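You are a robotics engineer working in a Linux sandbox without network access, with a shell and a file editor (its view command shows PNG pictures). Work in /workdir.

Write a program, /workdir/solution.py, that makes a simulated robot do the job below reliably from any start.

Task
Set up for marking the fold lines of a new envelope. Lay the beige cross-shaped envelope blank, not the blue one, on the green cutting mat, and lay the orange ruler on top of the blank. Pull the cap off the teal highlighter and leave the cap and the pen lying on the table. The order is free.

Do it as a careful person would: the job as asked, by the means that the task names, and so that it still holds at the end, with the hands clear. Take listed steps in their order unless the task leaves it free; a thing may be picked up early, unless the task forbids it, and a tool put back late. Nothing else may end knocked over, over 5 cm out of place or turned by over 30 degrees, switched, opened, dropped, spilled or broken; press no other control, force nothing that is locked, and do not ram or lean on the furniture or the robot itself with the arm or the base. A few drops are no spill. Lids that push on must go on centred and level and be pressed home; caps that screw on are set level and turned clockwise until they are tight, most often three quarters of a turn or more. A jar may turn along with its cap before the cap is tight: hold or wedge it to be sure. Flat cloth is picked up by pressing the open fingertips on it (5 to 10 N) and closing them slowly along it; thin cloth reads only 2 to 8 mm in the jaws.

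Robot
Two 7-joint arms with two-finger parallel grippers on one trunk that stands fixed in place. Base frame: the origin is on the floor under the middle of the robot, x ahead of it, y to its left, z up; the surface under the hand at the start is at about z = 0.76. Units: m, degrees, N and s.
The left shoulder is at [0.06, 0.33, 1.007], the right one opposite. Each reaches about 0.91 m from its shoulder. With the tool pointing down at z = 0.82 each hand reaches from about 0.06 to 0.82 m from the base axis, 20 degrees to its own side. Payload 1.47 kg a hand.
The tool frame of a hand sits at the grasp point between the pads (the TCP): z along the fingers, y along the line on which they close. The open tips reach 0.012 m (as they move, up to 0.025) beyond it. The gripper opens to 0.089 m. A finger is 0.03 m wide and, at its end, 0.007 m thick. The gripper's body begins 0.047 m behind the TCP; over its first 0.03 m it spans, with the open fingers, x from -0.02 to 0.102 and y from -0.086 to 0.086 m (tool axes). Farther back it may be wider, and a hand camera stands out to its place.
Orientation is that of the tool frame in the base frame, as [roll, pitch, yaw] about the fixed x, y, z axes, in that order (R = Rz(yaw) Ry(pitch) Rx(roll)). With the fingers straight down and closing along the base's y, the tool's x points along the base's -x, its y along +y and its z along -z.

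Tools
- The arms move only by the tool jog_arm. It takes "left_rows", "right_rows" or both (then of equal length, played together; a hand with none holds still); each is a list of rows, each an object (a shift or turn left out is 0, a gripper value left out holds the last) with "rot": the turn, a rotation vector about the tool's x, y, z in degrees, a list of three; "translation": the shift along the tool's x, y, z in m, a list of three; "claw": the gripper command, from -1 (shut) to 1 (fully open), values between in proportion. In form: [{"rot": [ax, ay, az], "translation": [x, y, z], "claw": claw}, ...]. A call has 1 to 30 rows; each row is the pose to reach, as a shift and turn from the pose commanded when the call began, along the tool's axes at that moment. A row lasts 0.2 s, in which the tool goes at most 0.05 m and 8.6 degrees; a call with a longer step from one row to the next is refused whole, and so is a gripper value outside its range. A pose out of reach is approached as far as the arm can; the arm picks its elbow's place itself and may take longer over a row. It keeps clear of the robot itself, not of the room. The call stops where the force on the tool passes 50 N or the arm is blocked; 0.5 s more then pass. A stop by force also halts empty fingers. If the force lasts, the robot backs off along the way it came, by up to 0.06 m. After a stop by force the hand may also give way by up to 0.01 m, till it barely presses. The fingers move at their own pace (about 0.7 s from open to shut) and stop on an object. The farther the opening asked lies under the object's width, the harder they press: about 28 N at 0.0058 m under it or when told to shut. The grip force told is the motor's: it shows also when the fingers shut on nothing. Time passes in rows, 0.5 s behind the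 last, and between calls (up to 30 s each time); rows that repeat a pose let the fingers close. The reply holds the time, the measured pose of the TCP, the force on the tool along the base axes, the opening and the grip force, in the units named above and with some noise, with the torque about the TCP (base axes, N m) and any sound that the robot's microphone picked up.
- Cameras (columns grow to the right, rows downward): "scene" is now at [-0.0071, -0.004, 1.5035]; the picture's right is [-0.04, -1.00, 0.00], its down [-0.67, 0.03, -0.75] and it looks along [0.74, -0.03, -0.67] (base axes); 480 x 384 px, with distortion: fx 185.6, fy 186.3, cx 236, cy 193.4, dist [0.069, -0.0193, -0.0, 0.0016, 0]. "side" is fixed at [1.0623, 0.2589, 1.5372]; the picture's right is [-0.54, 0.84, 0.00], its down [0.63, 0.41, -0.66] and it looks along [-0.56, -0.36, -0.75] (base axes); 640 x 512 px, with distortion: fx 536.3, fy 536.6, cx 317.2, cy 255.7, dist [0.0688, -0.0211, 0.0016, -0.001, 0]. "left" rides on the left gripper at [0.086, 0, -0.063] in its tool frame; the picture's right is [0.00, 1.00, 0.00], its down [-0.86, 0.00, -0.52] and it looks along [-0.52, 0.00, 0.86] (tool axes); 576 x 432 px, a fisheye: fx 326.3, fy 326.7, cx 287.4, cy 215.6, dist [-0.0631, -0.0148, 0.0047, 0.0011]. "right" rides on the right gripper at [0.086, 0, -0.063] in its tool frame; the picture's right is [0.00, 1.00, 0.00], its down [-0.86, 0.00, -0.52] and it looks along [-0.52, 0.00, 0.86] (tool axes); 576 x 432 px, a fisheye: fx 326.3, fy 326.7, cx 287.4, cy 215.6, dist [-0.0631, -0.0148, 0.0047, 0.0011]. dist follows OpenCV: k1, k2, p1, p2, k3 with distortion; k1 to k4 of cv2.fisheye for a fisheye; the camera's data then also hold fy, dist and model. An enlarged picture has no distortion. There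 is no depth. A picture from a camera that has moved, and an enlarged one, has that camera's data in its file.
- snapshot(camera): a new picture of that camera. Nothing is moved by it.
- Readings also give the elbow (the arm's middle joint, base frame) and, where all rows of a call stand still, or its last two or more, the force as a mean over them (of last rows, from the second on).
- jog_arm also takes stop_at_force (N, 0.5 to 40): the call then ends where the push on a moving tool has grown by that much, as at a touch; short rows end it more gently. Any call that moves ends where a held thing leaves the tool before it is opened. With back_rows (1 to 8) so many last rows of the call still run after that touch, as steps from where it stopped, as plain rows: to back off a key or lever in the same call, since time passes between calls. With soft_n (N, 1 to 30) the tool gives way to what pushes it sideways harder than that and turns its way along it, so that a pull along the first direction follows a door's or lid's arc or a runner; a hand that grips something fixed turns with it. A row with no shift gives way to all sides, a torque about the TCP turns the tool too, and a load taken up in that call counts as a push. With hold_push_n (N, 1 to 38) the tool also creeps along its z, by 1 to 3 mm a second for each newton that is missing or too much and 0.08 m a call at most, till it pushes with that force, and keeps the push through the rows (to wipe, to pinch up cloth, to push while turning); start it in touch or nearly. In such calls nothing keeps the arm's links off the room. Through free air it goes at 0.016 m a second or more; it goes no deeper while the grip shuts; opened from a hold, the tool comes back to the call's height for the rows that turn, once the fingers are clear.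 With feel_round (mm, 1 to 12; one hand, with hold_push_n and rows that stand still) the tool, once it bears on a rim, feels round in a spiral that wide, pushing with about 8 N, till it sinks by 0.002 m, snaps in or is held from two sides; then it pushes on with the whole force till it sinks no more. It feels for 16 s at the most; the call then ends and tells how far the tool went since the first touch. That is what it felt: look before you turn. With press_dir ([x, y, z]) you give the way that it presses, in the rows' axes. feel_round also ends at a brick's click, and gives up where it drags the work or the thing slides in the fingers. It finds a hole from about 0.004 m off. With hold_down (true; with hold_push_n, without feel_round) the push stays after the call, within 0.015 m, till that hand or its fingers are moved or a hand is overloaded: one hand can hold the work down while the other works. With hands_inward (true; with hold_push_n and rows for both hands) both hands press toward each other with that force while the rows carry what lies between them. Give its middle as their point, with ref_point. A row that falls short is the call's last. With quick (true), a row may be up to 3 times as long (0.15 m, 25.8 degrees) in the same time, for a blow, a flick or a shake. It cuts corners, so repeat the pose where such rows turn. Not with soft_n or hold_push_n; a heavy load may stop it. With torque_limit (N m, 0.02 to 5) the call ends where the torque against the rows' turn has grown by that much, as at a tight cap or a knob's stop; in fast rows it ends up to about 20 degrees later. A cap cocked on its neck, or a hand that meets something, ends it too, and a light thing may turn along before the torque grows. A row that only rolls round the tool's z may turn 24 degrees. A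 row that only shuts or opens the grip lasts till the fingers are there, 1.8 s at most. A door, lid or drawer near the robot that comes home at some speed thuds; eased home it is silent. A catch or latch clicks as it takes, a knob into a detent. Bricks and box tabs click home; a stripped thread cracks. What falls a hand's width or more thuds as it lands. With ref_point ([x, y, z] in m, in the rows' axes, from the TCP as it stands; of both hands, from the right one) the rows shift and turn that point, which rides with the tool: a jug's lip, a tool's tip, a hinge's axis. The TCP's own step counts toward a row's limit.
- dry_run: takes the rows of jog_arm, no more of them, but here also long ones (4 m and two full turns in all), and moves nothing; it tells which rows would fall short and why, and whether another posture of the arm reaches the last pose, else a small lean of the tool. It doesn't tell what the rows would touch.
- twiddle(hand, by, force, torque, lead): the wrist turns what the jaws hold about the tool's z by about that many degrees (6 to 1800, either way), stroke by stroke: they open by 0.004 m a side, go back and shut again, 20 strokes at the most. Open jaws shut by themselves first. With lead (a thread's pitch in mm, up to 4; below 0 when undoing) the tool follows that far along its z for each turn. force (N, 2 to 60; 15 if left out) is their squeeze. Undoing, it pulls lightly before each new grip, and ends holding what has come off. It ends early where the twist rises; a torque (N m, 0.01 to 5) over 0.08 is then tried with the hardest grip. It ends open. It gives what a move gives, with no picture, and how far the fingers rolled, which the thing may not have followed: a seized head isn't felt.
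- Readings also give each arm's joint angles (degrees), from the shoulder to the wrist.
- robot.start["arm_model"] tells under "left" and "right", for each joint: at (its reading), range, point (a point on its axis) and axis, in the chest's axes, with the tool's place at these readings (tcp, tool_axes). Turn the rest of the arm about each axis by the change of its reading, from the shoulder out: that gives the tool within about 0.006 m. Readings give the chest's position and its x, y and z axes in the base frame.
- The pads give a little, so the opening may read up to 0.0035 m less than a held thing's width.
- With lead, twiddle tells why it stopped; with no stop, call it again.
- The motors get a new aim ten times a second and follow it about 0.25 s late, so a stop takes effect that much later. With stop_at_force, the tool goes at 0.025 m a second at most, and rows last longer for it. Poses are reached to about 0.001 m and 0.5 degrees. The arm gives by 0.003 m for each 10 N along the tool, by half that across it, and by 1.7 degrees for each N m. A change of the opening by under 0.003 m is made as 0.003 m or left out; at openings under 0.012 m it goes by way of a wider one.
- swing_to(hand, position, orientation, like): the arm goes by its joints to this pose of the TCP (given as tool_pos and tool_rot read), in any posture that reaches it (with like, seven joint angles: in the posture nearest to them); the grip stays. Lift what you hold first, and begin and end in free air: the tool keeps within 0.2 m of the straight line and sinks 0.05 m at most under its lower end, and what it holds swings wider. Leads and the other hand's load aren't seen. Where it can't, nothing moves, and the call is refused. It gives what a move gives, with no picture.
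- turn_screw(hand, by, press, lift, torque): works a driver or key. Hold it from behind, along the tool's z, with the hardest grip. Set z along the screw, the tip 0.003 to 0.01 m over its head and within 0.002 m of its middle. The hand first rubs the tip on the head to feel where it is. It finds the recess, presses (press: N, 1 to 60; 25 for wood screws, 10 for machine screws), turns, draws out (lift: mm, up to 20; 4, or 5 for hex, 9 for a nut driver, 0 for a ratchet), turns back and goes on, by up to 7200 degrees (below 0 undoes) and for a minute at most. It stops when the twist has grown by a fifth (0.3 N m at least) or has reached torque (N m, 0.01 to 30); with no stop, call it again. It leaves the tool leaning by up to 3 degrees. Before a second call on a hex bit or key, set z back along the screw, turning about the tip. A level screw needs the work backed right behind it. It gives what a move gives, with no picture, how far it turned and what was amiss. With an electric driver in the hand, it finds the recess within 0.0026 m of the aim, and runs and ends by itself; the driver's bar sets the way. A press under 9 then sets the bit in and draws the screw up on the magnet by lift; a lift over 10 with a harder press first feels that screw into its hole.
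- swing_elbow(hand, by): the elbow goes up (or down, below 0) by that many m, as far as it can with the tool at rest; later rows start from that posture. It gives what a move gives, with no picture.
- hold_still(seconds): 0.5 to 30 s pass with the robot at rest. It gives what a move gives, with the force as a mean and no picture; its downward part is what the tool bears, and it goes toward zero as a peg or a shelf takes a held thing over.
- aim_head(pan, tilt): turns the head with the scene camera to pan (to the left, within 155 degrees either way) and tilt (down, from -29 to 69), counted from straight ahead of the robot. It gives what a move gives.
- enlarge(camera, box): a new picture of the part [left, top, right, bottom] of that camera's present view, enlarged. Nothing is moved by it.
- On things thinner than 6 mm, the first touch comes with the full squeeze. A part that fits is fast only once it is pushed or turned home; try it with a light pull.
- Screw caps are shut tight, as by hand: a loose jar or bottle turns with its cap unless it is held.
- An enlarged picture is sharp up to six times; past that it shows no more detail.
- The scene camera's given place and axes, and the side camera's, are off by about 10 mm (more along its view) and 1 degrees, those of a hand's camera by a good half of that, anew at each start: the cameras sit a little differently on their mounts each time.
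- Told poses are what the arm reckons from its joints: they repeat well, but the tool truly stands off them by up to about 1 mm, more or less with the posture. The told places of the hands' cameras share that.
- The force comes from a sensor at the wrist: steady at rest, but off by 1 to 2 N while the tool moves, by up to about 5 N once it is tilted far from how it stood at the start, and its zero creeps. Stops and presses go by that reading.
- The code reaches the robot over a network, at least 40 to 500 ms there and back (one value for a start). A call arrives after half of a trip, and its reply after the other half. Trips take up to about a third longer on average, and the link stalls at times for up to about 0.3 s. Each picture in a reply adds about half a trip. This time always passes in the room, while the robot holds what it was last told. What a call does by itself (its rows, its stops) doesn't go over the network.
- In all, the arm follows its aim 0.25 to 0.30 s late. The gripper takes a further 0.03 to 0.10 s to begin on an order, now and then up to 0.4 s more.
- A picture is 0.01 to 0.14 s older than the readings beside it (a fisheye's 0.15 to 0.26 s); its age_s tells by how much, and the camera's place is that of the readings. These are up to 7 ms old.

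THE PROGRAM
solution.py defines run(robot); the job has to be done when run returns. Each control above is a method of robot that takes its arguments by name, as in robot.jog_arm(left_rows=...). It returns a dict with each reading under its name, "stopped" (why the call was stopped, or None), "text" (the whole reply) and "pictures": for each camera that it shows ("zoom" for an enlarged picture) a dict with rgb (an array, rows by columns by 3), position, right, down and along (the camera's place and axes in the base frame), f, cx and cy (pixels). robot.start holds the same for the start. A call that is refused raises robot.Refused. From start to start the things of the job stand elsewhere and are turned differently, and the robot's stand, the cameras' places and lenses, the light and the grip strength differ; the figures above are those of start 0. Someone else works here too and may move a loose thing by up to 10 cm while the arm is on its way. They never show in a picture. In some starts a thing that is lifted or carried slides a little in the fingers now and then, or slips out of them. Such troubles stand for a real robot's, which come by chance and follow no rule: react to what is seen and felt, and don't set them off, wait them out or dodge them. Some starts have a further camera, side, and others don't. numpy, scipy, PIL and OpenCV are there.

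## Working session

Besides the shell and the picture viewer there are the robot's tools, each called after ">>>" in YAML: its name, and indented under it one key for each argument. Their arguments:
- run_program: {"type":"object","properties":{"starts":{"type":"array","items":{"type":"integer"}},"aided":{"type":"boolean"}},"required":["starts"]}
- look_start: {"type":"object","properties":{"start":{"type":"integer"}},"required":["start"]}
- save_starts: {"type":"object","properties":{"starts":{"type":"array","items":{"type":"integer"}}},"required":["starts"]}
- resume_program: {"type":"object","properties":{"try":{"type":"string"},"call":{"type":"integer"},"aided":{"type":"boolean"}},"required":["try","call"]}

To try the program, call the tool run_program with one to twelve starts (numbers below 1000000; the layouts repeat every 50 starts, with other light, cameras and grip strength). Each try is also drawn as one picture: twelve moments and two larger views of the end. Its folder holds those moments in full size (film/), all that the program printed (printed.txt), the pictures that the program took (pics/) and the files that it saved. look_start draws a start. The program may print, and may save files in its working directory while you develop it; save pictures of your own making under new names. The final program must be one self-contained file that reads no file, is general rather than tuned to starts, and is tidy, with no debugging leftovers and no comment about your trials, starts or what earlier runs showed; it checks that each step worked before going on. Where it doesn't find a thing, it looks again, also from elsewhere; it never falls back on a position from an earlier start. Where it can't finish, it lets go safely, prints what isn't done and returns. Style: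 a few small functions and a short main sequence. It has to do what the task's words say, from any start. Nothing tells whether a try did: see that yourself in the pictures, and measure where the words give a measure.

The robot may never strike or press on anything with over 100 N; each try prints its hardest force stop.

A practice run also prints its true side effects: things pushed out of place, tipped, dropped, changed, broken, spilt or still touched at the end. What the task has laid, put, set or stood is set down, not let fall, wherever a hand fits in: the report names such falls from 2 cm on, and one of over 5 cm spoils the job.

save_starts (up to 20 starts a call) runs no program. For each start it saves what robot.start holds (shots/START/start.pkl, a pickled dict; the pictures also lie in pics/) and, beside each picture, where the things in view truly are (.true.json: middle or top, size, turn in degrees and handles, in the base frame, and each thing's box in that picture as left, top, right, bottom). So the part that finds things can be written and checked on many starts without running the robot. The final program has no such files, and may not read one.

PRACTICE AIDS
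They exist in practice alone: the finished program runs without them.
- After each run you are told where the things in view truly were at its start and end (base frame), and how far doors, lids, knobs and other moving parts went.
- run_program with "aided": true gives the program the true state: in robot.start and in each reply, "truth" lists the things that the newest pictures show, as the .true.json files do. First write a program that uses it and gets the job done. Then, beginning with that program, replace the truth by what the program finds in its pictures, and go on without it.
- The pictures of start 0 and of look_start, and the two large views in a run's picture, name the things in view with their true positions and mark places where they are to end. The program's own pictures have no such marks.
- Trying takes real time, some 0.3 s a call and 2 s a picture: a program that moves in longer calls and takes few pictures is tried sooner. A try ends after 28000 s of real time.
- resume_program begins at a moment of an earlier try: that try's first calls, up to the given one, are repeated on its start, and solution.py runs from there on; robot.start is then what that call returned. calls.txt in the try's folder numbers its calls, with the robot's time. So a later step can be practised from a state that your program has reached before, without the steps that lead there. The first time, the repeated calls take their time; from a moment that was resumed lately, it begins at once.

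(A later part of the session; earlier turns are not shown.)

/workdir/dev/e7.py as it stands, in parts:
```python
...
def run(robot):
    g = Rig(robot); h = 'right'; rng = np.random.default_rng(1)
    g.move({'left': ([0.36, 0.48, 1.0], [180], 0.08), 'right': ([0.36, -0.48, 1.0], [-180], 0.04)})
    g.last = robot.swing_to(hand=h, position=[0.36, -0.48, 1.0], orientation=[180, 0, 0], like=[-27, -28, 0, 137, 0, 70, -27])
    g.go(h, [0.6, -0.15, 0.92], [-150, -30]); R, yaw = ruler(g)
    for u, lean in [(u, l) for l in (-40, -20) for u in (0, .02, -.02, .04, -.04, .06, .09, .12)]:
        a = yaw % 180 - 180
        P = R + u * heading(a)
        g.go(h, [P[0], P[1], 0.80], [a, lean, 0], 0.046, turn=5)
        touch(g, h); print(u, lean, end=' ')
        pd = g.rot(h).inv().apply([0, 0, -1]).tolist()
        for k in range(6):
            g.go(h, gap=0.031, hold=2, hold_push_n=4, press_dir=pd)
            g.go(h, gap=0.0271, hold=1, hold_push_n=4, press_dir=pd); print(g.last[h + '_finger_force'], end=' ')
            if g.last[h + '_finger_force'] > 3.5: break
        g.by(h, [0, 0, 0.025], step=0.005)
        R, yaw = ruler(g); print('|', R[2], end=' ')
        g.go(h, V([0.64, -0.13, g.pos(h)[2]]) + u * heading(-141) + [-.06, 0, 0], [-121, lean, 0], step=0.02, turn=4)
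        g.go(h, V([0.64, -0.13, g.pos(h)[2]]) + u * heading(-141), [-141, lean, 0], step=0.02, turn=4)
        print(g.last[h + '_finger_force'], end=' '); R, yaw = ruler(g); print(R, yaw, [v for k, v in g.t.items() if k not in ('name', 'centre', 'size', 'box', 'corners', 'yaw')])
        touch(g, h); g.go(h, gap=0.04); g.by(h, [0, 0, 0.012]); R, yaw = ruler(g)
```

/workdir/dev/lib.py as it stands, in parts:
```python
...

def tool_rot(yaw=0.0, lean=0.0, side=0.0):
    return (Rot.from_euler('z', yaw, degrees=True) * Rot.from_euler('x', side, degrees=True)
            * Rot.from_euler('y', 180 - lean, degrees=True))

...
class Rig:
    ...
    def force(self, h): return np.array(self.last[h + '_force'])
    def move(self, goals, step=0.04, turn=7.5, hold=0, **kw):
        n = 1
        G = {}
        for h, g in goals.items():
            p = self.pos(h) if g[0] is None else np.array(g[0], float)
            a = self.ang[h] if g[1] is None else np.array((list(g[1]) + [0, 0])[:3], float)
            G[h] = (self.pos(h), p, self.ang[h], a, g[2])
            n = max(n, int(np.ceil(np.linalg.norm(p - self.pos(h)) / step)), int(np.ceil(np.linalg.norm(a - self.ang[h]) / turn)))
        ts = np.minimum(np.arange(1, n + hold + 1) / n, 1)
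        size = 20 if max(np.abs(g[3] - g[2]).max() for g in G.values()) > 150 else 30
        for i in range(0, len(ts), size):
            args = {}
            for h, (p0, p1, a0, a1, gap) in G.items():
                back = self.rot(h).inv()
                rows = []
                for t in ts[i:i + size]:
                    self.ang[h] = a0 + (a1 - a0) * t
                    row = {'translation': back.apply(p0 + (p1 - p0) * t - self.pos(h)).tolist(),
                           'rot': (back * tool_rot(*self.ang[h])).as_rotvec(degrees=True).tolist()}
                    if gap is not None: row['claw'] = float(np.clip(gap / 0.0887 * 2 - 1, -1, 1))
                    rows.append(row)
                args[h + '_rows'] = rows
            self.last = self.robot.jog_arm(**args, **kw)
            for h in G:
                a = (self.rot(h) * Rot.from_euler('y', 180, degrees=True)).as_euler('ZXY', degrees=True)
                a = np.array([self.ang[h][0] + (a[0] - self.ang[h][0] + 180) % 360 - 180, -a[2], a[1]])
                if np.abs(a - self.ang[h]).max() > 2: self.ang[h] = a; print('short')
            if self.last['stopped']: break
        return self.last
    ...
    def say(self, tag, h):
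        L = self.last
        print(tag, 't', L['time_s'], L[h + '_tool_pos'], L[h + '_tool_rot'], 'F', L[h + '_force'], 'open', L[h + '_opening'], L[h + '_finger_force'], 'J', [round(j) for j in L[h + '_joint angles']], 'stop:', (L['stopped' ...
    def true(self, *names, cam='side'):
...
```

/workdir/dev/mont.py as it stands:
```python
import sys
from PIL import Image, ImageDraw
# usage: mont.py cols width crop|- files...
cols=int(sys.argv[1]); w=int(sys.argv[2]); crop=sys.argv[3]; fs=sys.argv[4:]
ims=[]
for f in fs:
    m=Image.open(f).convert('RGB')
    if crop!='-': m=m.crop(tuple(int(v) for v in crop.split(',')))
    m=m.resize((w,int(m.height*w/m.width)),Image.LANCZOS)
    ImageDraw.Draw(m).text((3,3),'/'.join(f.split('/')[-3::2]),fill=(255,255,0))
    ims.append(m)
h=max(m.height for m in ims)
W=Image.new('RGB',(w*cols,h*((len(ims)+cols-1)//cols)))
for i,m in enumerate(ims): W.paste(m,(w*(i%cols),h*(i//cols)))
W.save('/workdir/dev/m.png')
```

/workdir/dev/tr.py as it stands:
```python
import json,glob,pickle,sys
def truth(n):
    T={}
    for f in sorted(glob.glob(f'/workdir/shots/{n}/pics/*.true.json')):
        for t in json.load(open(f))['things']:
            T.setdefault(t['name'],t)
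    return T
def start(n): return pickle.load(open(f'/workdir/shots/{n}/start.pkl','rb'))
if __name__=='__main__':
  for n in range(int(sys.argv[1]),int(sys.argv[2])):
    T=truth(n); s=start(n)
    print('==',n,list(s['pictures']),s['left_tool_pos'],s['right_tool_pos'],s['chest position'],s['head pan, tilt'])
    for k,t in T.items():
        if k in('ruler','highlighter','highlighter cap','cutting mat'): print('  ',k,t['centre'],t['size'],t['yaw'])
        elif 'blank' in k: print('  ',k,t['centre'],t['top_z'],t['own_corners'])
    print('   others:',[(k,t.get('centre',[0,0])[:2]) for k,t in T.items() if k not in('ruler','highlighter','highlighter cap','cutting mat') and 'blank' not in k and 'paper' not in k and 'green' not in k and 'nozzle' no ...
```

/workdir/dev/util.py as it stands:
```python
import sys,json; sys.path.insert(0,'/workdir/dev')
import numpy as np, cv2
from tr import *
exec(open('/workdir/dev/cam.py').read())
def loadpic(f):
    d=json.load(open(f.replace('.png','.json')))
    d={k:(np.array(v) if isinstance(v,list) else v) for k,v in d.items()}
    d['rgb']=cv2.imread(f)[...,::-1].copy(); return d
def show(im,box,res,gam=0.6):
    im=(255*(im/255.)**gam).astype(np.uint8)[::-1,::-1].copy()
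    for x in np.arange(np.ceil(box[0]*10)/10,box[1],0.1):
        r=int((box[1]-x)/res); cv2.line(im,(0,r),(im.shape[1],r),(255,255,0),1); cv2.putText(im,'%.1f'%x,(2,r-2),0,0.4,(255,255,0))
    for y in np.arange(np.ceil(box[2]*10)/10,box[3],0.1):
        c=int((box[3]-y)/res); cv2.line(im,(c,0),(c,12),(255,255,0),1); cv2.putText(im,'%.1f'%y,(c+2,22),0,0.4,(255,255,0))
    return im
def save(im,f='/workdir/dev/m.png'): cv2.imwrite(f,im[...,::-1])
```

>>> run_program:
  starts: [8]
  aided: true

```text
start 8: the program ran to its end; ended at 344 s after 225 calls; force stops 0; side effects: none; picture: runs/014_start8/film.png
truly, at the start (base frame, m): envelope blank middle [0.404, 0.267, 0.761], its own corners [[0.275, 0.338, 0.76], [0.257, 0.254, 0.76], [0.542, 0.2, 0.765], [0.557, 0.272, 0.765]], 100% lying open; green mat top [0.4, 0.001, 0.762], turned 0.0 degrees; ruler middle [0.645, -0.133, 0.761], turned 39.0 degrees; highlighter middle [0.37, -0.23, 0.768], turned -89.0 degrees; long thin paper wedge middle [0.647, 0.169, 0.76], its own corners [[0.603, 0.192, 0.76], [0.599, 0.179, 0.76], [0.694, 0.151, 0.76], [0.693, 0.155, 0.76]], 100% lying open; long wide paper wedge middle [0.66, 0.176, 0.76], its own corners [[0.616, 0.208, 0.761], [0.603, 0.194, 0.76], [0.71, 0.151, 0.761], [0.616, 0.208, 0.761]], 100% lying open; paper scrap middle [0.679, 0.192, 0.76], its own corners [[0.672, 0.196, 0.76], [0.664, 0.187, 0.76], [0.69, 0.193, 0.76], [0.69, 0.193, 0.76]], 100% lying open; paper strip middle [0.681, 0.184, 0.76], its own corners [[0.653, 0.184, 0.76], [0.653, 0.184, 0.76], [0.704, 0.184, 0.76], [0.688, 0.191, 0.76]], 100% lying open; paper strip middle [0.686, 0.216, 0.76], its own corners [[0.666, 0.233, 0.76], [0.693, 0.192, 0.76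], [0.708, 0.201, 0.76], [0.677, 0.239, 0.76]], 100% lying open; highlighter cap middle [0.369, -0.183, 0.769], turned 91.0 degrees; paper scrap middle [0.708, 0.172, 0.76], its own corners [[0.697, 0.174, 0.76], [0.703, 0.166, 0.76], [0.703, 0.166, 0.76], [0.716, 0.174, 0.76]], 100% lying open; short paper wedge middle [0.722, 0.185, 0.76], its own corners [[0.704, 0.198, 0.76], [0.692, 0.187, 0.761], [0.746, 0.177, 0.761], [0.704, 0.198, 0.76]], 100% lying open; paper strip middle [0.729, 0.155, 0.76], its own corners [[0.712, 0.16, 0.76], [0.71, 0.151, 0.76], [0.746, 0.152, 0.76], [0.746, 0.157, 0.76]], 100% lying open; glue nozzle middle [0.683, -0.34, 0.935], turned to 0.0 degrees (shut 0.0, open 180.0); chrysanthemum spray middle [0.666, 0.276, 0.782], turned -90.0 degrees; chrysanthemum spray middle [0.687, 0.247, 0.78], turned -90.0 degrees
truly, at the end (base frame, m): envelope blank middle [0.404, 0.267, 0.761], its own corners [[0.275, 0.338, 0.76], [0.257, 0.254, 0.76], [0.542, 0.2, 0.765], [0.557, 0.272, 0.765]], 100% lying open; green mat top [0.4, 0.001, 0.762], turned 0.0 degrees; ruler middle [0.639, -0.13, 0.762], turned 39.0 degrees; highlighter middle [0.37, -0.23, 0.768], turned -89.0 degrees; highlighter cap middle [0.369, -0.183, 0.769], turned 91.0 degrees; glue bottle middle [0.683, -0.34, 0.842], turned -90.0 degrees; glue nozzle middle [0.683, -0.34, 0.935], turned to 0.0 degrees (shut 0.0, open 180.0); finished envelope middle [0.567, -0.441, 0.761], its own corners [[0.455, -0.406, 0.76], [0.461, -0.492, 0.76], [0.544, -0.48, 0.761], [0.539, -0.406, 0.761]], 52% lying open; cutting mat middle [0.4, 0.0, 0.761], turned 0.0 degrees; right table drawer middle [0.387, -0.37, 0.664], slid to 0.0 (shut 0.0, open 0.31); bone folder middle [0.775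, -0.375, 0.763], turned -8.0 degrees; pencil middle [0.79, -0.432, 0.764], turned -4.0 degrees; paper strip middle [0.82, -0.023, 0.76], its own corners [[0.812, 0.0, 0.76], [0.814, -0.046, 0.76], [0.827, -0.046, 0.76], [0.825, 0.0, 0.76]], 100% lying open; letter middle [0.61, 0.5, 0.76], its own corners [[0.501, 0.543, 0.76], [0.51, 0.438, 0.76], [0.719, 0.457, 0.76], [0.71, 0.561, 0.76]], 100% lying open; left table drawer middle [0.387, 0.37, 0.664], slid to 0.0 (shut 0.0, open 0.31); invitation card middle [0.57, -0.59, 0.76], its own corners [[0.523, -0.536, 0.76], [0.513, -0.633, 0.76], [0.616, -0.644, 0.76], [0.627, -0.547, 0.76]], 100% lying open
truly, parts that move: glue nozzle turns from 0 (shut) to 180 (open) degrees: 0 at the start, 0 to 0 on the way, 0 at the end; left table drawer slides from 0 (shut) to 310 (open) mm: 0 at the start, 0 to 0 on the way, 0 at the end; right table drawer slides from 0 (shut) to 310 (open) mm: 0 at the start, 0 to 0 on the way, 0 at the end
0 -40 6.3 | 0.784 6.8 [ 0.639 -0.131  0.785] 39.0 [0, [0.783, 0.787]]
0.02 -40 5.7 | 0.785 5.1 [ 0.641 -0.13   0.785] 39.0 [0, [0.782, 0.787]]
-0.02 -40 0.2 5.1 | 0.784 5.7 [ 0.64  -0.13   0.784] 39.0 [1, [0.782, 0.787]]
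0.04 -40 6.8 | 0.784 6.0 [ 0.64  -0.13   0.784] 39.0 [0, [0.782, 0.786]]
-0.04 -40 0.2 7.2 | 0.784 6.6 [ 0.639 -0.131  0.784] 39.0 [1, [0.781, 0.786]]
0.06 -40 6.0 | 0.784 6.1 [ 0.64  -0.131  0.783] 38.0 [1, [0.778, 0.788]]
0.09 -40 7.2 | 0.778 7.5 [ 0.64  -0.13   0.777] 39.0 [5, [0.763, 0.792]]
0.12 -40 6.3 | 0.776 6.4 [ 0.641 -0.131  0.776] 38.0 [5, [0.76, 0.791]]
0 -20 0.4 0.6 5.9 | 0.784 6.3 [ 0.64  -0.13   0.784] 39.0 [0, [0.782, 0.786]]
0.02 -20 0.1 5.3 | 0.784 5.8 [ 0.64  -0.129  0.784] 39.0 [0, [0.781, 0.786]]
-0.02 -20 4.9 | 0.784 5.1 [ 0.64  -0.13   0.784] 39.0 [1, [0.781, 0.787]]
0.04 -20 5.8 | 0.779 5.2 [ 0.639 -0.13   0.779] 38.0 [7, [0.76, 0.799]]
-0.04 -20 5.8 | 0.784 6.0 [ 0.639 -0.132  0.784] 39.0 [1, [0.78, 0.787]]
0.06 -20 4.7 | 0.777 5.7 [ 0.64  -0.129  0.777] 39.0 [6, [0.76, 0.794]]
0.09 -20 0.6 7.0 | 0.775 6.6 [ 0.639 -0.13   0.775] 39.0 [5, [0.76, 0.79]]
0.12 -20 5.5 | 0.775 5.8 [ 0.64  -0.132  0.775] 39.0 [5, [0.76, 0.789]]
```

```bash
cd /workdir; ls runs/014_start8/pics | head -12; ls runs/008_start0/pics runs/007_start0/pics | head -70 | tr '\n' ' '; python dev/mont.py 2 576 - runs/014_start8/pics/$(ls runs/014_start8/pics | grep png | grep right | sed -n 2p) runs/014_start8/pics/$(ls runs/014_start8/pics | grep png | grep right| sed -n 3p) runs/014_start8/pics/$(ls runs/014_start8/pics | grep png | grep right| sed -n 5p) shots/3/pics/000_left.png
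```

```text
000_left.json
000_left.png
000_right.json
000_right.png
000_scene.json
000_scene.png
000_side.json
000_side.png
007_right.json
007_right.png
014_right.json
014_right.png
runs/007_start0/pics: 000_left.json 000_left.png 000_right.json 000_right.png 000_scene.json 000_scene.png 000_side.json 000_side.png 004_side.json 004_side.png 006_right.json 006_right.png 011_side.json 011_side.png 015_right.json 015_right.png 020_side.json 020_side.png 026_side.json 026_side.png 027_right.json 027_right.png 033_side.json 033_side.png 036_right.json 036_right.png 041_side.json 041_side.png 047_side.json 047_side.png 048_right.json 048_right.png 054_side.json 054_side.png 057_right.json 057_right.png 062_side.json 062_side.png 067_side.json 067_side.png 068_right.json 068_right.png 074_side.json 074_side.png  runs/008_start0/pics: 000_left.json 000_left.png 000_right.json 000_right.png 000_scene.json 000_scene.png 000_side.json 000_side.png 005_side.json 005_side.png 011_side.json 011_side.png 017_left.json 017_left.png 022_side.json 022_side.png 027_side.json 027_side.png 028_left.json 028_left.png 034_side.json 034_side.png 040_right.json 
```

View /workdir/dev/m.png

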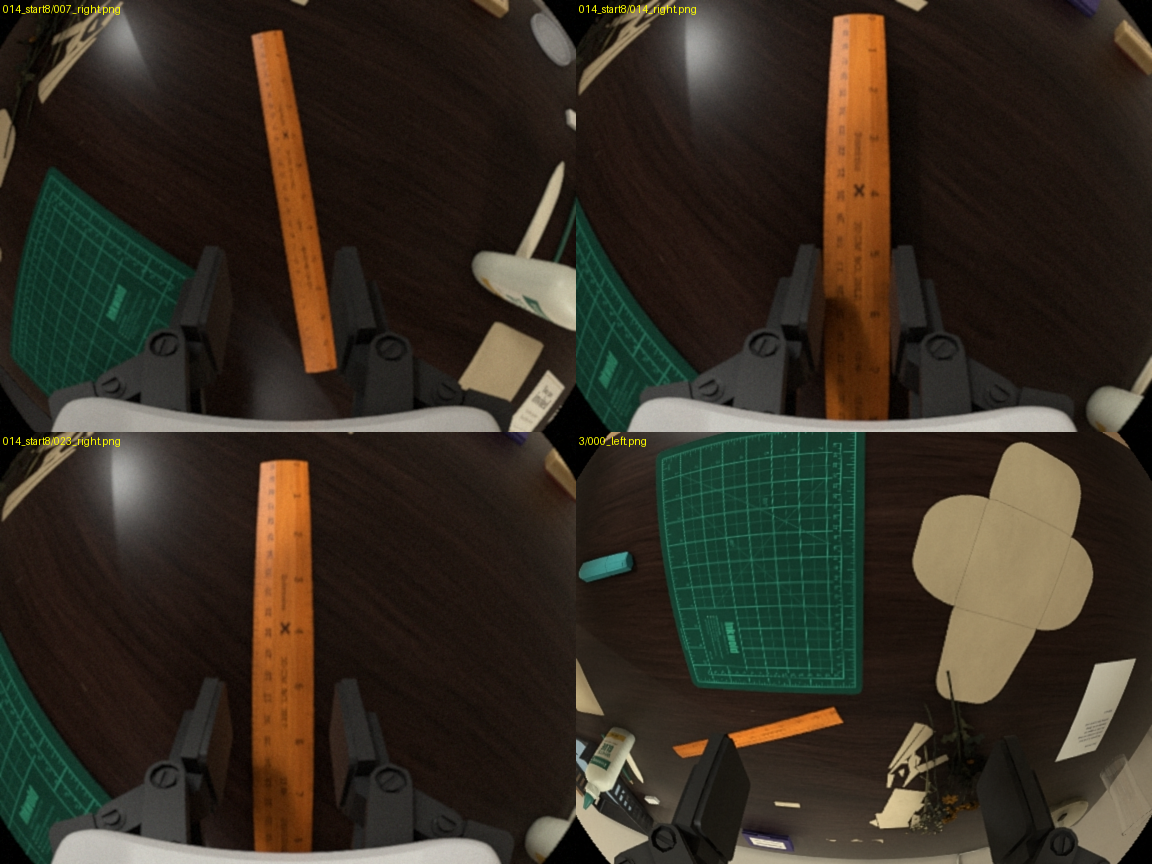

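```bash
cd /workdir; python - <<'EOF'
import sys; sys.path.insert(0,'dev')
from tr import *
import numpy as np
for k in ('chest position','left_tool_pos','right_tool_pos','left_tool_rot','right_tool_rot','left_elbow','right_elbow'):
    a=np.abs(np.array([start(n)[k] for n in range(40)])) if 'rot' in k else np.array([start(n)[k] for n in range(40)]); print(k,a.min(0),a.max(0))
print(start(0)['arm_model']['left']['point'][:2], start(0)['chest axes'], start(0).keys())
EOF
cat > dev/main.py <<'EOF'
"""Lay the envelope blank on the cutting mat, the ruler on the blank, and uncap the highlighter.

Each round parks the arms, surveys the desk and does one action for the first step that is still
open. Places are (x, y) in the base frame, heights count from the desk, angles are in degrees.
"""
from collections import Counter, namedtuple

import cv2
import numpy as np
from scipy.spatial.transform import Rotation

DESK = 0.76
SIDES = {'left': 1, 'right': -1}
SHOULDERS = {hand: np.array([0.06, 0.33 * side]) for hand, side in SIDES.items()}
WRIST = 0.247           # from the TCP back to the wrist
REACH = 0.67            # farthest level distance of the wrist from the shoulder
FULL_GAP = 0.0887
PARK_JOINTS = [-27, -28, 0, 137, 0, 70, -27]
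HIGH, HOVER, LOW = 0.25, 0.10, 0.042
RULER_LEAN, RULER_GAP = -40, 0.0271
ATTEMPTS = 8

CELL = 0.002
GRID = np.stack(np.meshgrid(np.arange(0.10, 1.16, CELL), np.arange(-0.70, 0.76, CELL), indexing='ij'), -1)

Thing = namedtuple('Thing', 'kind mask centre yaw length width')
Scene = namedtuple('Scene', 'mat blank ruler pen clutter')
Pose = namedtuple('Pose', 'place height yaw lean gap', defaults=[None] * 5)
norm = np.linalg.norm


class Setback(Exception):
    """An action did not go as planned; the desk has to be surveyed again."""


def check(condition, complaint):
    if not condition:
        raise Setback(complaint)


# ---------------------------------------------------------------- geometry

def heading(yaw):
    return np.array([np.cos(np.radians(yaw)), np.sin(np.radians(yaw))])


def bearing(vector):
    return np.degrees(np.arctan2(vector[1], vector[0]))


def nearest(yaw, wanted, period=180):
    """The angle equivalent to yaw that lies nearest to wanted."""
    return wanted + (yaw - wanted + period / 2) % period - period / 2


def tool_rotation(yaw, lean):
    """Fingers down, tips leaning toward the heading yaw, closing across it, camera behind it."""
    return Rotation.from_euler('ZY', [yaw, 180 - lean], degrees=True)


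def wrist_yaw(hand, place, yaw):
    """The winding of a heading that keeps the last joint off its limits."""
    return nearest(yaw, bearing(place - SHOULDERS[hand]) + 180 * SIDES[hand], 360)


def wrist_reach(hand, place, yaw, lean):
    return norm(place - WRIST * np.sin(np.radians(lean)) * heading(yaw) - SHOULDERS[hand])


def inside(thing, margin=0.0):
    """The grid cells within a thing's bounding rectangle."""
    offset = GRID - thing.centre
    return ((np.abs(offset @ heading(thing.yaw)) < thing.length / 2 + margin)
            & (np.abs(offset @ heading(thing.yaw + 90)) < thing.width / 2 + margin))


def clearance(mask):
    """A function that tells how far the nearest of some places is from the mask."""
    distance = cv2.distanceTransform(np.uint8(~mask), cv2.DIST_L2, 5) * CELL

    def least(places):
        cells = np.clip((np.array(places) - GRID[0, 0]) / CELL, 0, np.array(mask.shape) - 1).astype(int)
        return distance[cells[:, 0], cells[:, 1]].min()
    return least


# ---------------------------------------------------------------- vision

def project(picture, points):
    """Pixel places of base-frame points; far outside the picture where the lens cannot see."""
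    offset = points - picture['position']
    x, y, z = (offset @ picture[axis] for axis in ('right', 'down', 'along'))
    k = list(picture.get('dist', [])) + [0.0] * 5
    radius = np.hypot(x, y) + 1e-9
    angle = np.arctan2(radius, z)
    if picture.get('model') == 'fisheye':
        spread = angle * np.polyval([k[3], k[2], k[1], k[0], 1], angle ** 2)
    else:
        tangent = np.tan(np.minimum(angle, 1.0))
        spread = tangent * np.polyval([k[4], k[1], k[0], 1], tangent ** 2)
    column = picture['cx'] + picture['f'] * x * spread / radius
    row = picture['cy'] + picture.get('fy', picture['f']) * y * spread / radius
    return np.float32(np.where(angle < 0.95, [column, row], -1e4))


class View:
    """A picture laid onto the desk's grid and sorted by colour. gap is a hand camera's finger gap."""

    def __init__(self, picture, gap=None, height=0.002):
        column, row = project(picture, np.dstack([GRID, np.full(GRID.shape[:2], DESK + height)]))
        rows, columns = picture['rgb'].shape[:2]
        self.seen = (column > 1) & (column < columns - 2) & (row > 1) & (row < rows - 2)
        if gap is not None:
            ahead, aside = (row - picture['cy']) / picture['f'], np.abs(column - picture['cx']) / picture['f']
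            self.seen &= (ahead < 0.06) | ((ahead < 0.5) & (aside < 4 * gap - 0.03))
        rgb = cv2.remap(cv2.GaussianBlur(np.float32(picture['rgb']), (0, 0), 0.7), column, row, cv2.INTER_LINEAR) + 4
        red, self.blue = np.log(rgb[..., 0] / rgb[..., 1]), np.log(rgb[..., 2] / rgb[..., 1])
        self.bright = self.seen & (rgb.max(-1) > 75)
        green = self.seen & (red < -0.4) & (self.blue > -0.6) & (self.blue < 0.25) & (rgb[..., 1] > 25)
        self.colours = {
            'mat': green,
            'pen': green,
            'ruler': self.bright & (red > 0.38) & (self.blue < -0.4),
            'blank': self.bright & (red > 0.0) & (red < 0.38) & (self.blue < -0.15) & (self.blue > -0.6)}


def morph(mask, operation, size):
    disc = cv2.getStructuringElement(cv2.MORPH_ELLIPSE, (int(size / CELL) | 1,) * 2)
    return cv2.morphologyEx(np.uint8(mask), operation, disc) > 0


def area(mask):
    return mask.sum() * CELL ** 2


def blobs(mask, least_area, closing=0.006, opening=0.01):
    """The cleaned, connected parts of a mask, largest first."""
    mask = morph(morph(mask, cv2.MORPH_CLOSE, closing), cv2.MORPH_OPEN, opening)
    count, labels, stats, _ = cv2.connectedComponentsWithStats(np.uint8(mask))
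    large = [i for i in range(1, count) if stats[i, cv2.CC_STAT_AREA] * CELL ** 2 > least_area]
    return sorted((labels == i for i in large), key=area, reverse=True)


def outline(kind, mask):
    """A thing with the rectangle round its mask: the smallest for the mat, else on its main axis."""
    points = GRID[mask]
    if kind == 'mat':
        _, (first, second), yaw = cv2.minAreaRect(np.float32(points))
        yaw += 90 * (second > first)
    else:
        yaw = bearing(np.linalg.eigh(np.cov(points.T))[1][:, 1])
    axes = np.array([heading(yaw), heading(yaw + 90)])
    low, high = (points @ axes.T).min(0), (points @ axes.T).max(0)
    return Thing(kind, mask, (low + high) / 2 @ axes, nearest(yaw, 0), *(high - low))


def find_mat(view):
    """The green pieces that together make a rectangle; the blank may hide all but its corners."""
    mat = None
    for piece in blobs(view.colours['mat'], 8e-4):
        joined = outline('mat', piece | mat.mask if mat else piece)
        if joined.length < 0.33 and joined.width < 0.25:
            mat = joined
    return mat if mat and mat.length > 0.27 and mat.width > 0.19 else None


def find_blank(view):
    """The large beige shape that is far from filling its bounding rectangle."""
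    for piece in blobs(view.colours['blank'] | view.colours['ruler'], 0.025, closing=0.012, opening=0.04):
        blank = outline('blank', piece)
        if blank.length < 0.36 and blank.width > 0.17 and area(piece) < 0.75 * blank.length * blank.width:
            return blank


def find_ruler(view):
    strips = [outline('ruler', piece) for piece in blobs(view.colours['ruler'], 0.003)]
    strips = [strip for strip in strips if 0.2 < strip.length < 0.35 and 0.018 < strip.width < 0.045]
    return max(strips, key=lambda strip: strip.length, default=None)


def find_pen(view):
    """The teal parts, which are bluer than the mat: one with the cap on, two with it off."""
    green = view.colours['pen']
    if not green.any():
        return None
    teal = green & (view.blue > min(np.median(view.blue[green]) + 0.11, -0.1))
    parts = [outline('pen', piece) for piece in blobs(teal, 4e-4, closing=0.008, opening=0.012)]
    parts = [part for part in parts if part.length < 0.16 and 0.015 < part.width < 0.05]
    if parts and parts[0].length > 0.055:
        return [part for part in parts if norm(part.centre - parts[0].centre) < 0.22]


def track(view, thing):
    """How far a thing lies, in a hand camera's view, from where the survey placed it."""
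    match = view.colours[thing.kind]
    covered = np.any(list(view.colours.values()), axis=0) & ~match
    evidence = np.float32(view.seen & ~covered) * np.where(match, 1, -1)
    reach = int(0.12 / CELL)
    rim = morph(thing.mask, cv2.MORPH_DILATE, 0.024)
    left, top, wide, tall = cv2.boundingRect(np.uint8(rim))
    model = np.float32(2 * thing.mask - 1 * rim)[top:top + tall, left:left + wide]
    window = np.pad(np.float32(evidence), reach)[top:top + tall + 2 * reach, left:left + wide + 2 * reach]
    score = cv2.GaussianBlur(cv2.matchTemplate(window, model, cv2.TM_CCORR), (0, 0), 2)
    steps = np.moveaxis(np.indices(score.shape), 0, -1) - reach
    i, j = np.unravel_index(np.argmax(score - 0.05 * (steps ** 2).sum(-1)), score.shape)
    found = window[i:i + tall, j:j + wide][model > 0]
    check(area(found > 0) > max(5e-4, 2 * area(found < 0)), f'the {thing.kind} is not under the hand')
    return steps[i, j] * CELL


# ---------------------------------------------------------------- the robot

class Bot:
    """Both arms and the cameras. A Pose field that is None keeps its present value."""

    def __init__(self, robot):
        self.robot, self.reading = robot, robot.start
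        self.turns = {hand: (0.0, 0.0) for hand in SIDES}
        self.free_force = dict.fromkeys(SIDES, 0.0)
        for hand in SIDES:
            self.turns[hand] = self.measured_turn(hand)

    def read(self, hand, name):
        return np.array(self.reading[f'{hand}_{name}'])

    def place(self, hand):
        return self.read(hand, 'tool_pos')[:2]

    def height(self, hand):
        return self.read(hand, 'tool_pos')[2] - DESK

    def rotation(self, hand):
        return Rotation.from_euler('xyz', self.read(hand, 'tool_rot'), degrees=True)

    def measured_turn(self, hand):
        yaw, _, pitch = (self.rotation(hand) * tool_rotation(0, 0)).as_euler('ZXY', degrees=True)
        return nearest(yaw, self.turns[hand][0], 360), -pitch

    def row(self, hand, state, gap):
        """The jog row that leads to a state (x, y, height, yaw, lean)."""
        back = self.rotation(hand).inv()
        row = {'translation': back.apply(state[:3] + [0, 0, DESK] - self.read(hand, 'tool_pos')).tolist(),
               'rot': (back * tool_rotation(*state[3:])).as_rotvec(degrees=True).tolist()}
        if gap is not None:
            row['claw'] = 2 * gap / FULL_GAP - 1
        return row

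    def move(self, goals, step=0.04, turn=7.0, wait=0, may_stop=False, **options):
        """Move hands along straight lines to their Poses, at most step and turn in a row."""
        paths = {}
        for hand, goal in goals.items():
            now = (self.place(hand), self.height(hand), *self.turns[hand])
            paths[hand] = np.hstack(now), np.hstack([old if new is None else new for old, new in zip(now, goal)])
        count = max(1, *(int(np.ceil(max(norm((b - a)[:3]) / step, norm((b - a)[3:]) / turn))) for a, b in paths.values()))
        shares = np.minimum(np.arange(1, count + wait + 1) / count, 1)
        for first in range(0, len(shares), 22):
            states = {hand: a + np.outer(shares[first:first + 22], b - a) for hand, (a, b) in paths.items()}
            rows = {f'{hand}_rows': [self.row(hand, state, goals[hand].gap) for state in states[hand]] for hand in goals}
            self.reading = self.robot.jog_arm(**rows, **options)
            short = False
            for hand in goals:
                self.turns[hand] = tuple(states[hand][-1, 3:])
                if (norm(np.subtract(self.measured_turn(hand), self.turns[hand])) > 3
                        or norm(self.place(hand) - states[hand][-1, :2]) > 0.012):
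                    self.turns[hand], short = self.measured_turn(hand), True
            if self.reading['stopped'] or short:
                return check(may_stop, self.reading['stopped'] or 'an arm fell short')

    def go(self, hand, *pose, gap=None, **options):
        self.move({hand: Pose(*pose, gap=gap)}, **options)

    def lift(self, hand, by, **options):
        self.go(hand, None, self.height(hand) + by, **options)

    def press(self, hand, force, *pose, **options):
        """Move while the fingertips push down with a force."""
        down = self.rotation(hand).inv().apply([0, 0, -1]).tolist()
        self.go(hand, *pose, hold_push_n=max(1.0, force + self.free_force[hand]), press_dir=down, **options)

    def touch(self, hand):
        self.free_force[hand] = float(self.read(hand, 'force')[2])
        self.go(hand, None, 0.008, step=0.004, stop_at_force=2, may_stop=True)

    def grips(self, hand):
        return self.read(hand, 'finger_force') > 3 and self.read(hand, 'opening') > 0.01

    def hand_view(self, hand, height=0.002):
        picture = self.robot.snapshot(camera=hand)['pictures'][hand]
        return View(picture, self.read(hand, 'opening'), height)

    def head_view(self):
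        return View(self.robot.enlarge(camera='scene', box=[100, 90, 380, 290])['pictures']['zoom'])

    def locate(self, hands, thing):
        height = 0.008 if thing.kind == 'pen' else 0.002
        return np.mean([track(self.hand_view(hand, height), thing) for hand in hands], axis=0)

    def land(self, thing, goals):
        """Set the fingertips down at Poses planned for a thing; return how far off the plan it lay."""
        for height in (HIGH, HOVER):
            self.move({hand: goal._replace(height=height) for hand, goal in goals.items()})
        shift = self.locate(goals, thing)
        check(norm(shift) < 0.045, f'the {thing.kind} has moved')
        self.move({hand: Pose(goal.place + shift, LOW) for hand, goal in goals.items()}, step=0.02)
        for hand in goals:
            self.touch(hand)
            check(0.012 < self.height(hand) < 0.037, f'the fingers did not land by the {thing.kind}')
        check(norm(self.locate(goals, thing) - shift) < 0.02, f'the {thing.kind} has moved')
        return shift

    def let_go(self, hands):
        """Set down what the hands hold, open them and raise them."""
        for hand in hands:
            if self.grips(hand) and self.height(hand) > 0.033:
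                self.touch(hand)
        self.move({hand: Pose(height=self.height(hand) + 0.001, gap=max(0.044, min(self.read(hand, 'opening'), FULL_GAP)))
                   for hand in hands}, may_stop=True)
        self.move({hand: Pose(height=HIGH) for hand in hands}, step=0.03, may_stop=True)

    def park(self):
        """Let go and take both arms out of the head's view, elbows up."""
        low = [hand for hand in SIDES if self.height(hand) < HIGH - 0.05]
        if low:
            self.let_go(low)
        self.move({hand: Pose((0.36, 0.48 * side), HIGH, 180 * side, 0) for hand, side in SIDES.items()}, may_stop=True)
        for hand, side in SIDES.items():
            if np.abs(self.read(hand, 'joint angles') - PARK_JOINTS).max() > 25:
                self.reading = self.robot.swing_to(hand=hand, position=[0.36, 0.48 * side, DESK + HIGH],
                                                   orientation=[180, 0, 0], like=PARK_JOINTS)
                self.turns[hand] = (180.0 * side, 0.0)

    def views(self):
        """Views of the desk from one place after another, the best first."""
        for pan, tilt in ((0, 52), (-20, 50), (20, 50), (0, 64)):
            self.robot.aim_head(pan=pan, tilt=tilt)
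            yield self.head_view()
        for hand, side in SIDES.items():
            self.go(hand, (0.45, 0.15 * side), 0.42, 180 * side, -35, gap=FULL_GAP, may_stop=True)
            view = self.hand_view(hand)
            self.park()
            yield view


def survey(bot):
    """Find the things of the job, looking from elsewhere for any that is missing."""
    bot.park()
    found, clutter = [None] * 4, None
    for view in bot.views():
        found = [old or find(view) for old, find in zip(found, (find_mat, find_blank, find_ruler, find_pen))]
        if clutter is None:
            clutter = morph(morph(view.bright, cv2.MORPH_CLOSE, 0.008), cv2.MORPH_OPEN, 0.024)
        if all(found):
            break
    for thing in found[:3] + (found[3] or []):
        if thing:
            clutter &= ~inside(thing, 0.008)
    return Scene(*found, clutter)


# ---------------------------------------------------------------- the blank

def blank_done(scene):
    if not (scene.mat and scene.blank):
        return False
    slack = 2.5 if ruler_done(scene) else 1
    return (norm(scene.blank.centre - scene.mat.centre) < 0.012 * slack
            and abs(nearest(scene.blank.yaw - scene.mat.yaw, 0)) < 6 * slack)


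def panel(blank):
    """The middle of the panel where the blank's flaps cross."""
    depth = cv2.distanceTransform(np.uint8(blank.mask), cv2.DIST_L2, 5)
    return GRID[depth > depth.max() - 1].mean(0)


def carried(place, blank, centre, yaw):
    """Where a place on the blank comes to lie when the blank has this centre and yaw."""
    offset = place - blank.centre
    return centre + norm(offset) * heading(bearing(offset) + yaw - blank.yaw)


def climb_mat(bot, hand, blank, mat, outward):
    """Slide the blank up to the mat, bow it so that its flap clears the edge, and push it on."""
    yaw = nearest(blank.yaw + 90, outward)
    place = panel(blank) + 0.02 * heading(yaw)
    yaw = wrist_yaw(hand, place, yaw)
    outward = nearest(outward, yaw)
    bot.go(hand, place, HIGH, yaw, -30, gap=0.08)
    centre = mat.centre + bot.locate([hand], mat)
    bot.land(blank, {hand: Pose(place, None, yaw, 0, 0.08)})
    centre += ((mat.width + blank.width) / 2 + 0.02) * heading(outward) - 0.035 * heading(mat.yaw)
    start = carried(place, blank, centre, blank.yaw + outward - yaw)
    bot.press(hand, 4, start, None, outward, step=0.01, turn=3)
    bot.press(hand, 8, wait=1)
    bot.press(hand, 8, gap=0.076, wait=1)
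    bot.press(hand, 8, start - 0.05 * heading(outward), step=0.01)
    bot.press(hand, 4, gap=0.08, wait=1)
    bot.robot.aim_head(pan=0, tilt=52)
    if area(bot.head_view().colours['blank'] & inside(mat, -0.005)) < 3e-4:
        bot.press(hand, 4, start, step=0.01)
        raise Setback('the blank caught on the edge of the mat')
    bot.press(hand, 4, start - 0.115 * heading(outward), step=0.008)


def centre_blank(bot, hand, blank, mat, outward):
    """Draw the blank to the mat's middle by the side flap that lies farther on the mat."""
    yaw = nearest(blank.yaw + 90, outward)
    place = panel(blank) - 0.07 * heading(yaw)
    yaw = wrist_yaw(hand, place, yaw)
    turn = nearest(mat.yaw - blank.yaw, 0)
    shift = bot.land(blank, {hand: Pose(place, None, yaw, 0, 0.044)})
    bot.press(hand, 3, carried(place, blank, mat.centre, blank.yaw + turn) + shift, None, yaw + turn, step=0.01, turn=3)


def lay_blank(bot, scene, attempt):
    blank, mat = scene.blank, scene.mat
    check(blank and mat, 'the blank or the mat was not found')
    hand = 'left' if blank.centre[1] > mat.centre[1] - 0.06 else 'right'
    outward = nearest(mat.yaw + 90, bearing(blank.centre - mat.centre))
    flap = panel(blank) - 0.07 * heading(nearest(blank.yaw + 90, outward))
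    on_mat = clearance(~inside(mat))([flap]) > 0.025
    (centre_blank if on_mat else climb_mat)(bot, hand, blank, mat, outward)


# ---------------------------------------------------------------- the ruler

def ruler_done(scene):
    if not (scene.ruler and scene.blank):
        return False
    offset = scene.ruler.centre - scene.blank.centre
    return (abs(offset @ heading(scene.blank.yaw)) < 0.03 and abs(offset @ heading(scene.blank.yaw + 90)) < 0.02
            and abs(nearest(scene.ruler.yaw - scene.blank.yaw, 0)) < 10)


def choose_pose(scene, across, leans, gap):
    """The reachable hand and Pose along or across the ruler nearest its middle and clear of clutter."""
    ruler, room, options = scene.ruler, clearance(scene.clutter), []
    for hand in SIDES:
        for yaw in ruler.yaw + 90 * across + np.array([0, 180]):
            for lean in leans:
                for offset in np.arange(-4, 5) * 0.03:
                    place = ruler.centre + offset * heading(ruler.yaw) - 0.03 * across * heading(yaw)
                    reach = wrist_reach(hand, place, yaw, lean)
                    squeeze = 0.09 - room([place + back * heading(yaw) for back in (-0.02, 0.03, 0.08)])
                    facing = abs(nearest(yaw - bearing(SHOULDERS[hand] - place), 0, 360))
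                    if 0.25 < reach < REACH and facing < 125:
                        cost = 10 * max(squeeze, 0) + abs(offset) + 0.1 * reach - 1e-3 * lean
                        options.append((cost, hand, Pose(place, None, wrist_yaw(hand, place, yaw), lean, gap)))
    return min(options, key=lambda option: option[0])[1:] if options else None


def hook_ruler(bot, scene):
    """Rake a ruler that is too far to grip toward the robot with both fingertips."""
    choice = choose_pose(scene, True, (-35, -45, -55), 0.07)
    check(choice, 'the ruler is out of reach')
    hand, pose = choice
    bot.land(scene.ruler, {hand: pose})
    bot.press(hand, 3.5, bot.place(hand) + 0.10 * heading(pose.yaw), step=0.012)


def pinch_ruler(bot, hand):
    """Take the ruler by its thin edges. The grip must be light, or the pads ride up its bevels."""
    for gap in (0.046, 0.039):
        bot.press(hand, 3, gap=gap, wait=1, may_stop=True)
        bot.lift(hand, 0.003)
    for closer in (0, 0, 0.0003, 0, 0.0006, -0.0003, 0.0003, 0.001):
        bot.press(hand, 4, gap=0.0315, wait=3, may_stop=True)
        bot.press(hand, 4, gap=RULER_GAP - closer, wait=1, may_stop=True)
        if bot.read(hand, 'finger_force') > 3.5:
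            return
    raise Setback('the fingers found no hold on the ruler')


def lay_ruler(bot, scene, attempt):
    ruler, blank = scene.ruler, scene.blank
    check(ruler and blank, 'the ruler or the blank was not found')
    choice = choose_pose(scene, False, (RULER_LEAN,), 0.054)
    if not choice:
        return hook_ruler(bot, scene)
    hand, pose = choice
    offset = (pose.place - ruler.centre) @ heading(pose.yaw)
    shift = bot.land(ruler, {hand: pose})
    pinch_ruler(bot, hand)
    balanced = abs(offset) < 0.04
    bot.lift(hand, 0.022 if balanced else 0.008, step=0.005)
    check(bot.grips(hand), 'the ruler slipped out')
    if balanced:
        yaw = nearest(blank.yaw, 180 * SIDES[hand])
        goal = blank.centre + offset * heading(yaw)
        bot.go(hand, goal + shift, step=0.02)
        bot.go(hand, None, None, yaw, turn=4)
        bot.go(hand, goal + bot.locate([hand], blank), step=0.01)
    else:
        bot.go(hand, bot.place(hand) + 0.08 * heading(bearing(blank.centre - ruler.centre)), step=0.015)
    check(bot.grips(hand), 'the ruler slipped out')
    bot.touch(hand)


# ---------------------------------------------------------------- the highlighter

def cap_done(scene):
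    return bool(scene.pen) and len(scene.pen) > 1


def pull_cap(bot, scene, attempt):
    """Grip the highlighter at both ends where it lies and draw one hand away along the desk."""
    check(scene.pen, 'the highlighter was not found')
    pen = scene.pen[0]
    yaw = nearest(pen.yaw, 90)
    depth = (0.011, 0.018, 0.004)[attempt % 3]
    outward = {hand: side * heading(yaw) for hand, side in SIDES.items()}
    places = {hand: pen.centre + (pen.length / 2 - depth) * outward[hand] for hand in SIDES}
    bot.land(pen, {hand: Pose(places[hand], None, wrist_yaw(hand, places[hand], bearing(-outward[hand])), 20, 0.062)
                   for hand in SIDES})
    bot.move({hand: Pose(height=bot.height(hand) + 0.004) for hand in SIDES})
    bot.move({hand: Pose(gap=0.0) for hand in SIDES})
    check(all(map(bot.grips, SIDES)), 'a hand missed the highlighter')
    room = clearance(scene.clutter | (inside(scene.mat) if scene.mat else False))
    puller = max(SIDES, key=lambda hand: room([places[hand] + 0.07 * outward[hand]]))
    for distance, step in ((0.012, 0.002), (0.05, 0.008)):
        bot.go(puller, bot.place(puller) + distance * outward[puller], step=step)
    check(all(map(bot.grips, SIDES)), 'the highlighter slipped out')


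# ---------------------------------------------------------------- the job

STEPS = {'laying the blank on the mat': (blank_done, lay_blank),
         'laying the ruler on the blank': (ruler_done, lay_ruler),
         'pulling the cap off the highlighter': (cap_done, pull_cap)}


def run(robot):
    bot, attempts = Bot(robot), Counter()
    while True:
        scene = survey(bot)
        undone = [name for name, (done, _) in STEPS.items() if not done(scene)]
        name = next((name for name in undone if attempts[name] < ATTEMPTS), None)
        if name is None:
            print('Not done: ' + '; '.join(undone) if undone else 'All done.')
            return
        try:
            STEPS[name][1](bot, scene, attempts[name])
        except (Setback, robot.Refused) as reason:
            print(f'Setback while {name}: {reason}')
        attempts[name] += 1
EOF
cat > dev/vis.py <<'EOF'
import sys,glob,time; sys.path.insert(0,'/workdir/dev')
from util import loadpic, save
from tr import *
from main import *
def paint(pic,v,things=(),clutter=None):
    c,r=project(pic,np.dstack([GRID,np.full(GRID.shape[:2],DESK)]))
    im=cv2.remap(pic['rgb'],c,r,cv2.INTER_LINEAR); im=(255*(im/255.)**.7*.6).astype(np.uint8)
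    if clutter is not None: im[clutter]=(200,0,200)
    for k,col in (('mat',(0,160,0)),('ruler',(255,120,0)),('blank',(200,200,120))): im[v.colours[k]]=col
    for t in things:
        if t: im[morph(t.mask,cv2.MORPH_GRADIENT,.006)]={'mat':(255,255,255),'blank':(0,0,255),'ruler':(255,0,0),'pen':(0,255,255)}[t.kind]
    return np.ascontiguousarray(im[::-1,::-1])
def tile(ims,cols,scale):
    ims=[cv2.resize(i,None,fx=scale,fy=scale,interpolation=cv2.INTER_AREA) for i in ims]
    while len(ims)%cols: ims.append(ims[0]*0)
    save(np.vstack([np.hstack(ims[i:i+cols]) for i in range(0,len(ims),cols)]))
if __name__=='__main__':
    ims=[]
    for n in range(int(sys.argv[2]),int(sys.argv[3])):
        pic=start(n)['pictures'].get(sys.argv[1])
        v=View(pic,0.0887 if sys.argv[1]!='scene' else None)
        th=[find_mat(v),find_blank(v),find_ruler(v)]+(find_pen(v) or [])
        im=paint(pic,v,th); cv2.putText(im,str(n),(5,40),0,1.4,(255,255,255),3); ims.append(im)
    tile(ims,5,.42)
EOF
time python dev/vis.py scene 0 30
```

```text
chest position [-2.0000e-04 -2.0000e-04  1.0068e+00] [2.0000e-04 2.0000e-04 1.0073e+00]
left_tool_pos [0.4148 0.0765 0.9528] [0.6348 0.2808 1.0615]
right_tool_pos [ 0.3933 -0.3208  0.9518] [ 0.6087 -0.1252  1.0619]
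left_tool_rot [179.9   0.  179.8] [180.    0.2 180. ]
right_tool_rot [179.7   0.  179.7] [180.    0.2 180. ]
left_elbow [0.0238 0.3029 1.23  ] [0.2299 0.476  1.3041]
right_elbow [ 0.0461 -0.5239  1.218 ] [ 0.223 -0.322  1.304]
[[0.06, 0.33, 0.0], [0.06, 0.33, 0.0]] [[1.0, -0.0002, 0.0], [0.0002, 1.0, 0.0], [0.0, 0.0, 1.0]] dict_keys(['stopped', 'text', 'time_s', 'left_tool_pos', 'left_tool_rot', 'left_force', 'left_moment', 'left_opening', 'left_finger_force', 'left_joint angles', 'left_elbow', 'right_tool_pos', 'right_tool_rot', 'right_force', 'right_moment', 'right_opening', 'right_finger_force', 'right_joint angles', 'right_elbow', 'chest position', 'chest axes', 'head pan, tilt', 'pictures', 'arm_model'])
real	0m4.730s
user	0m3.725s
sys	0m0.953s
```

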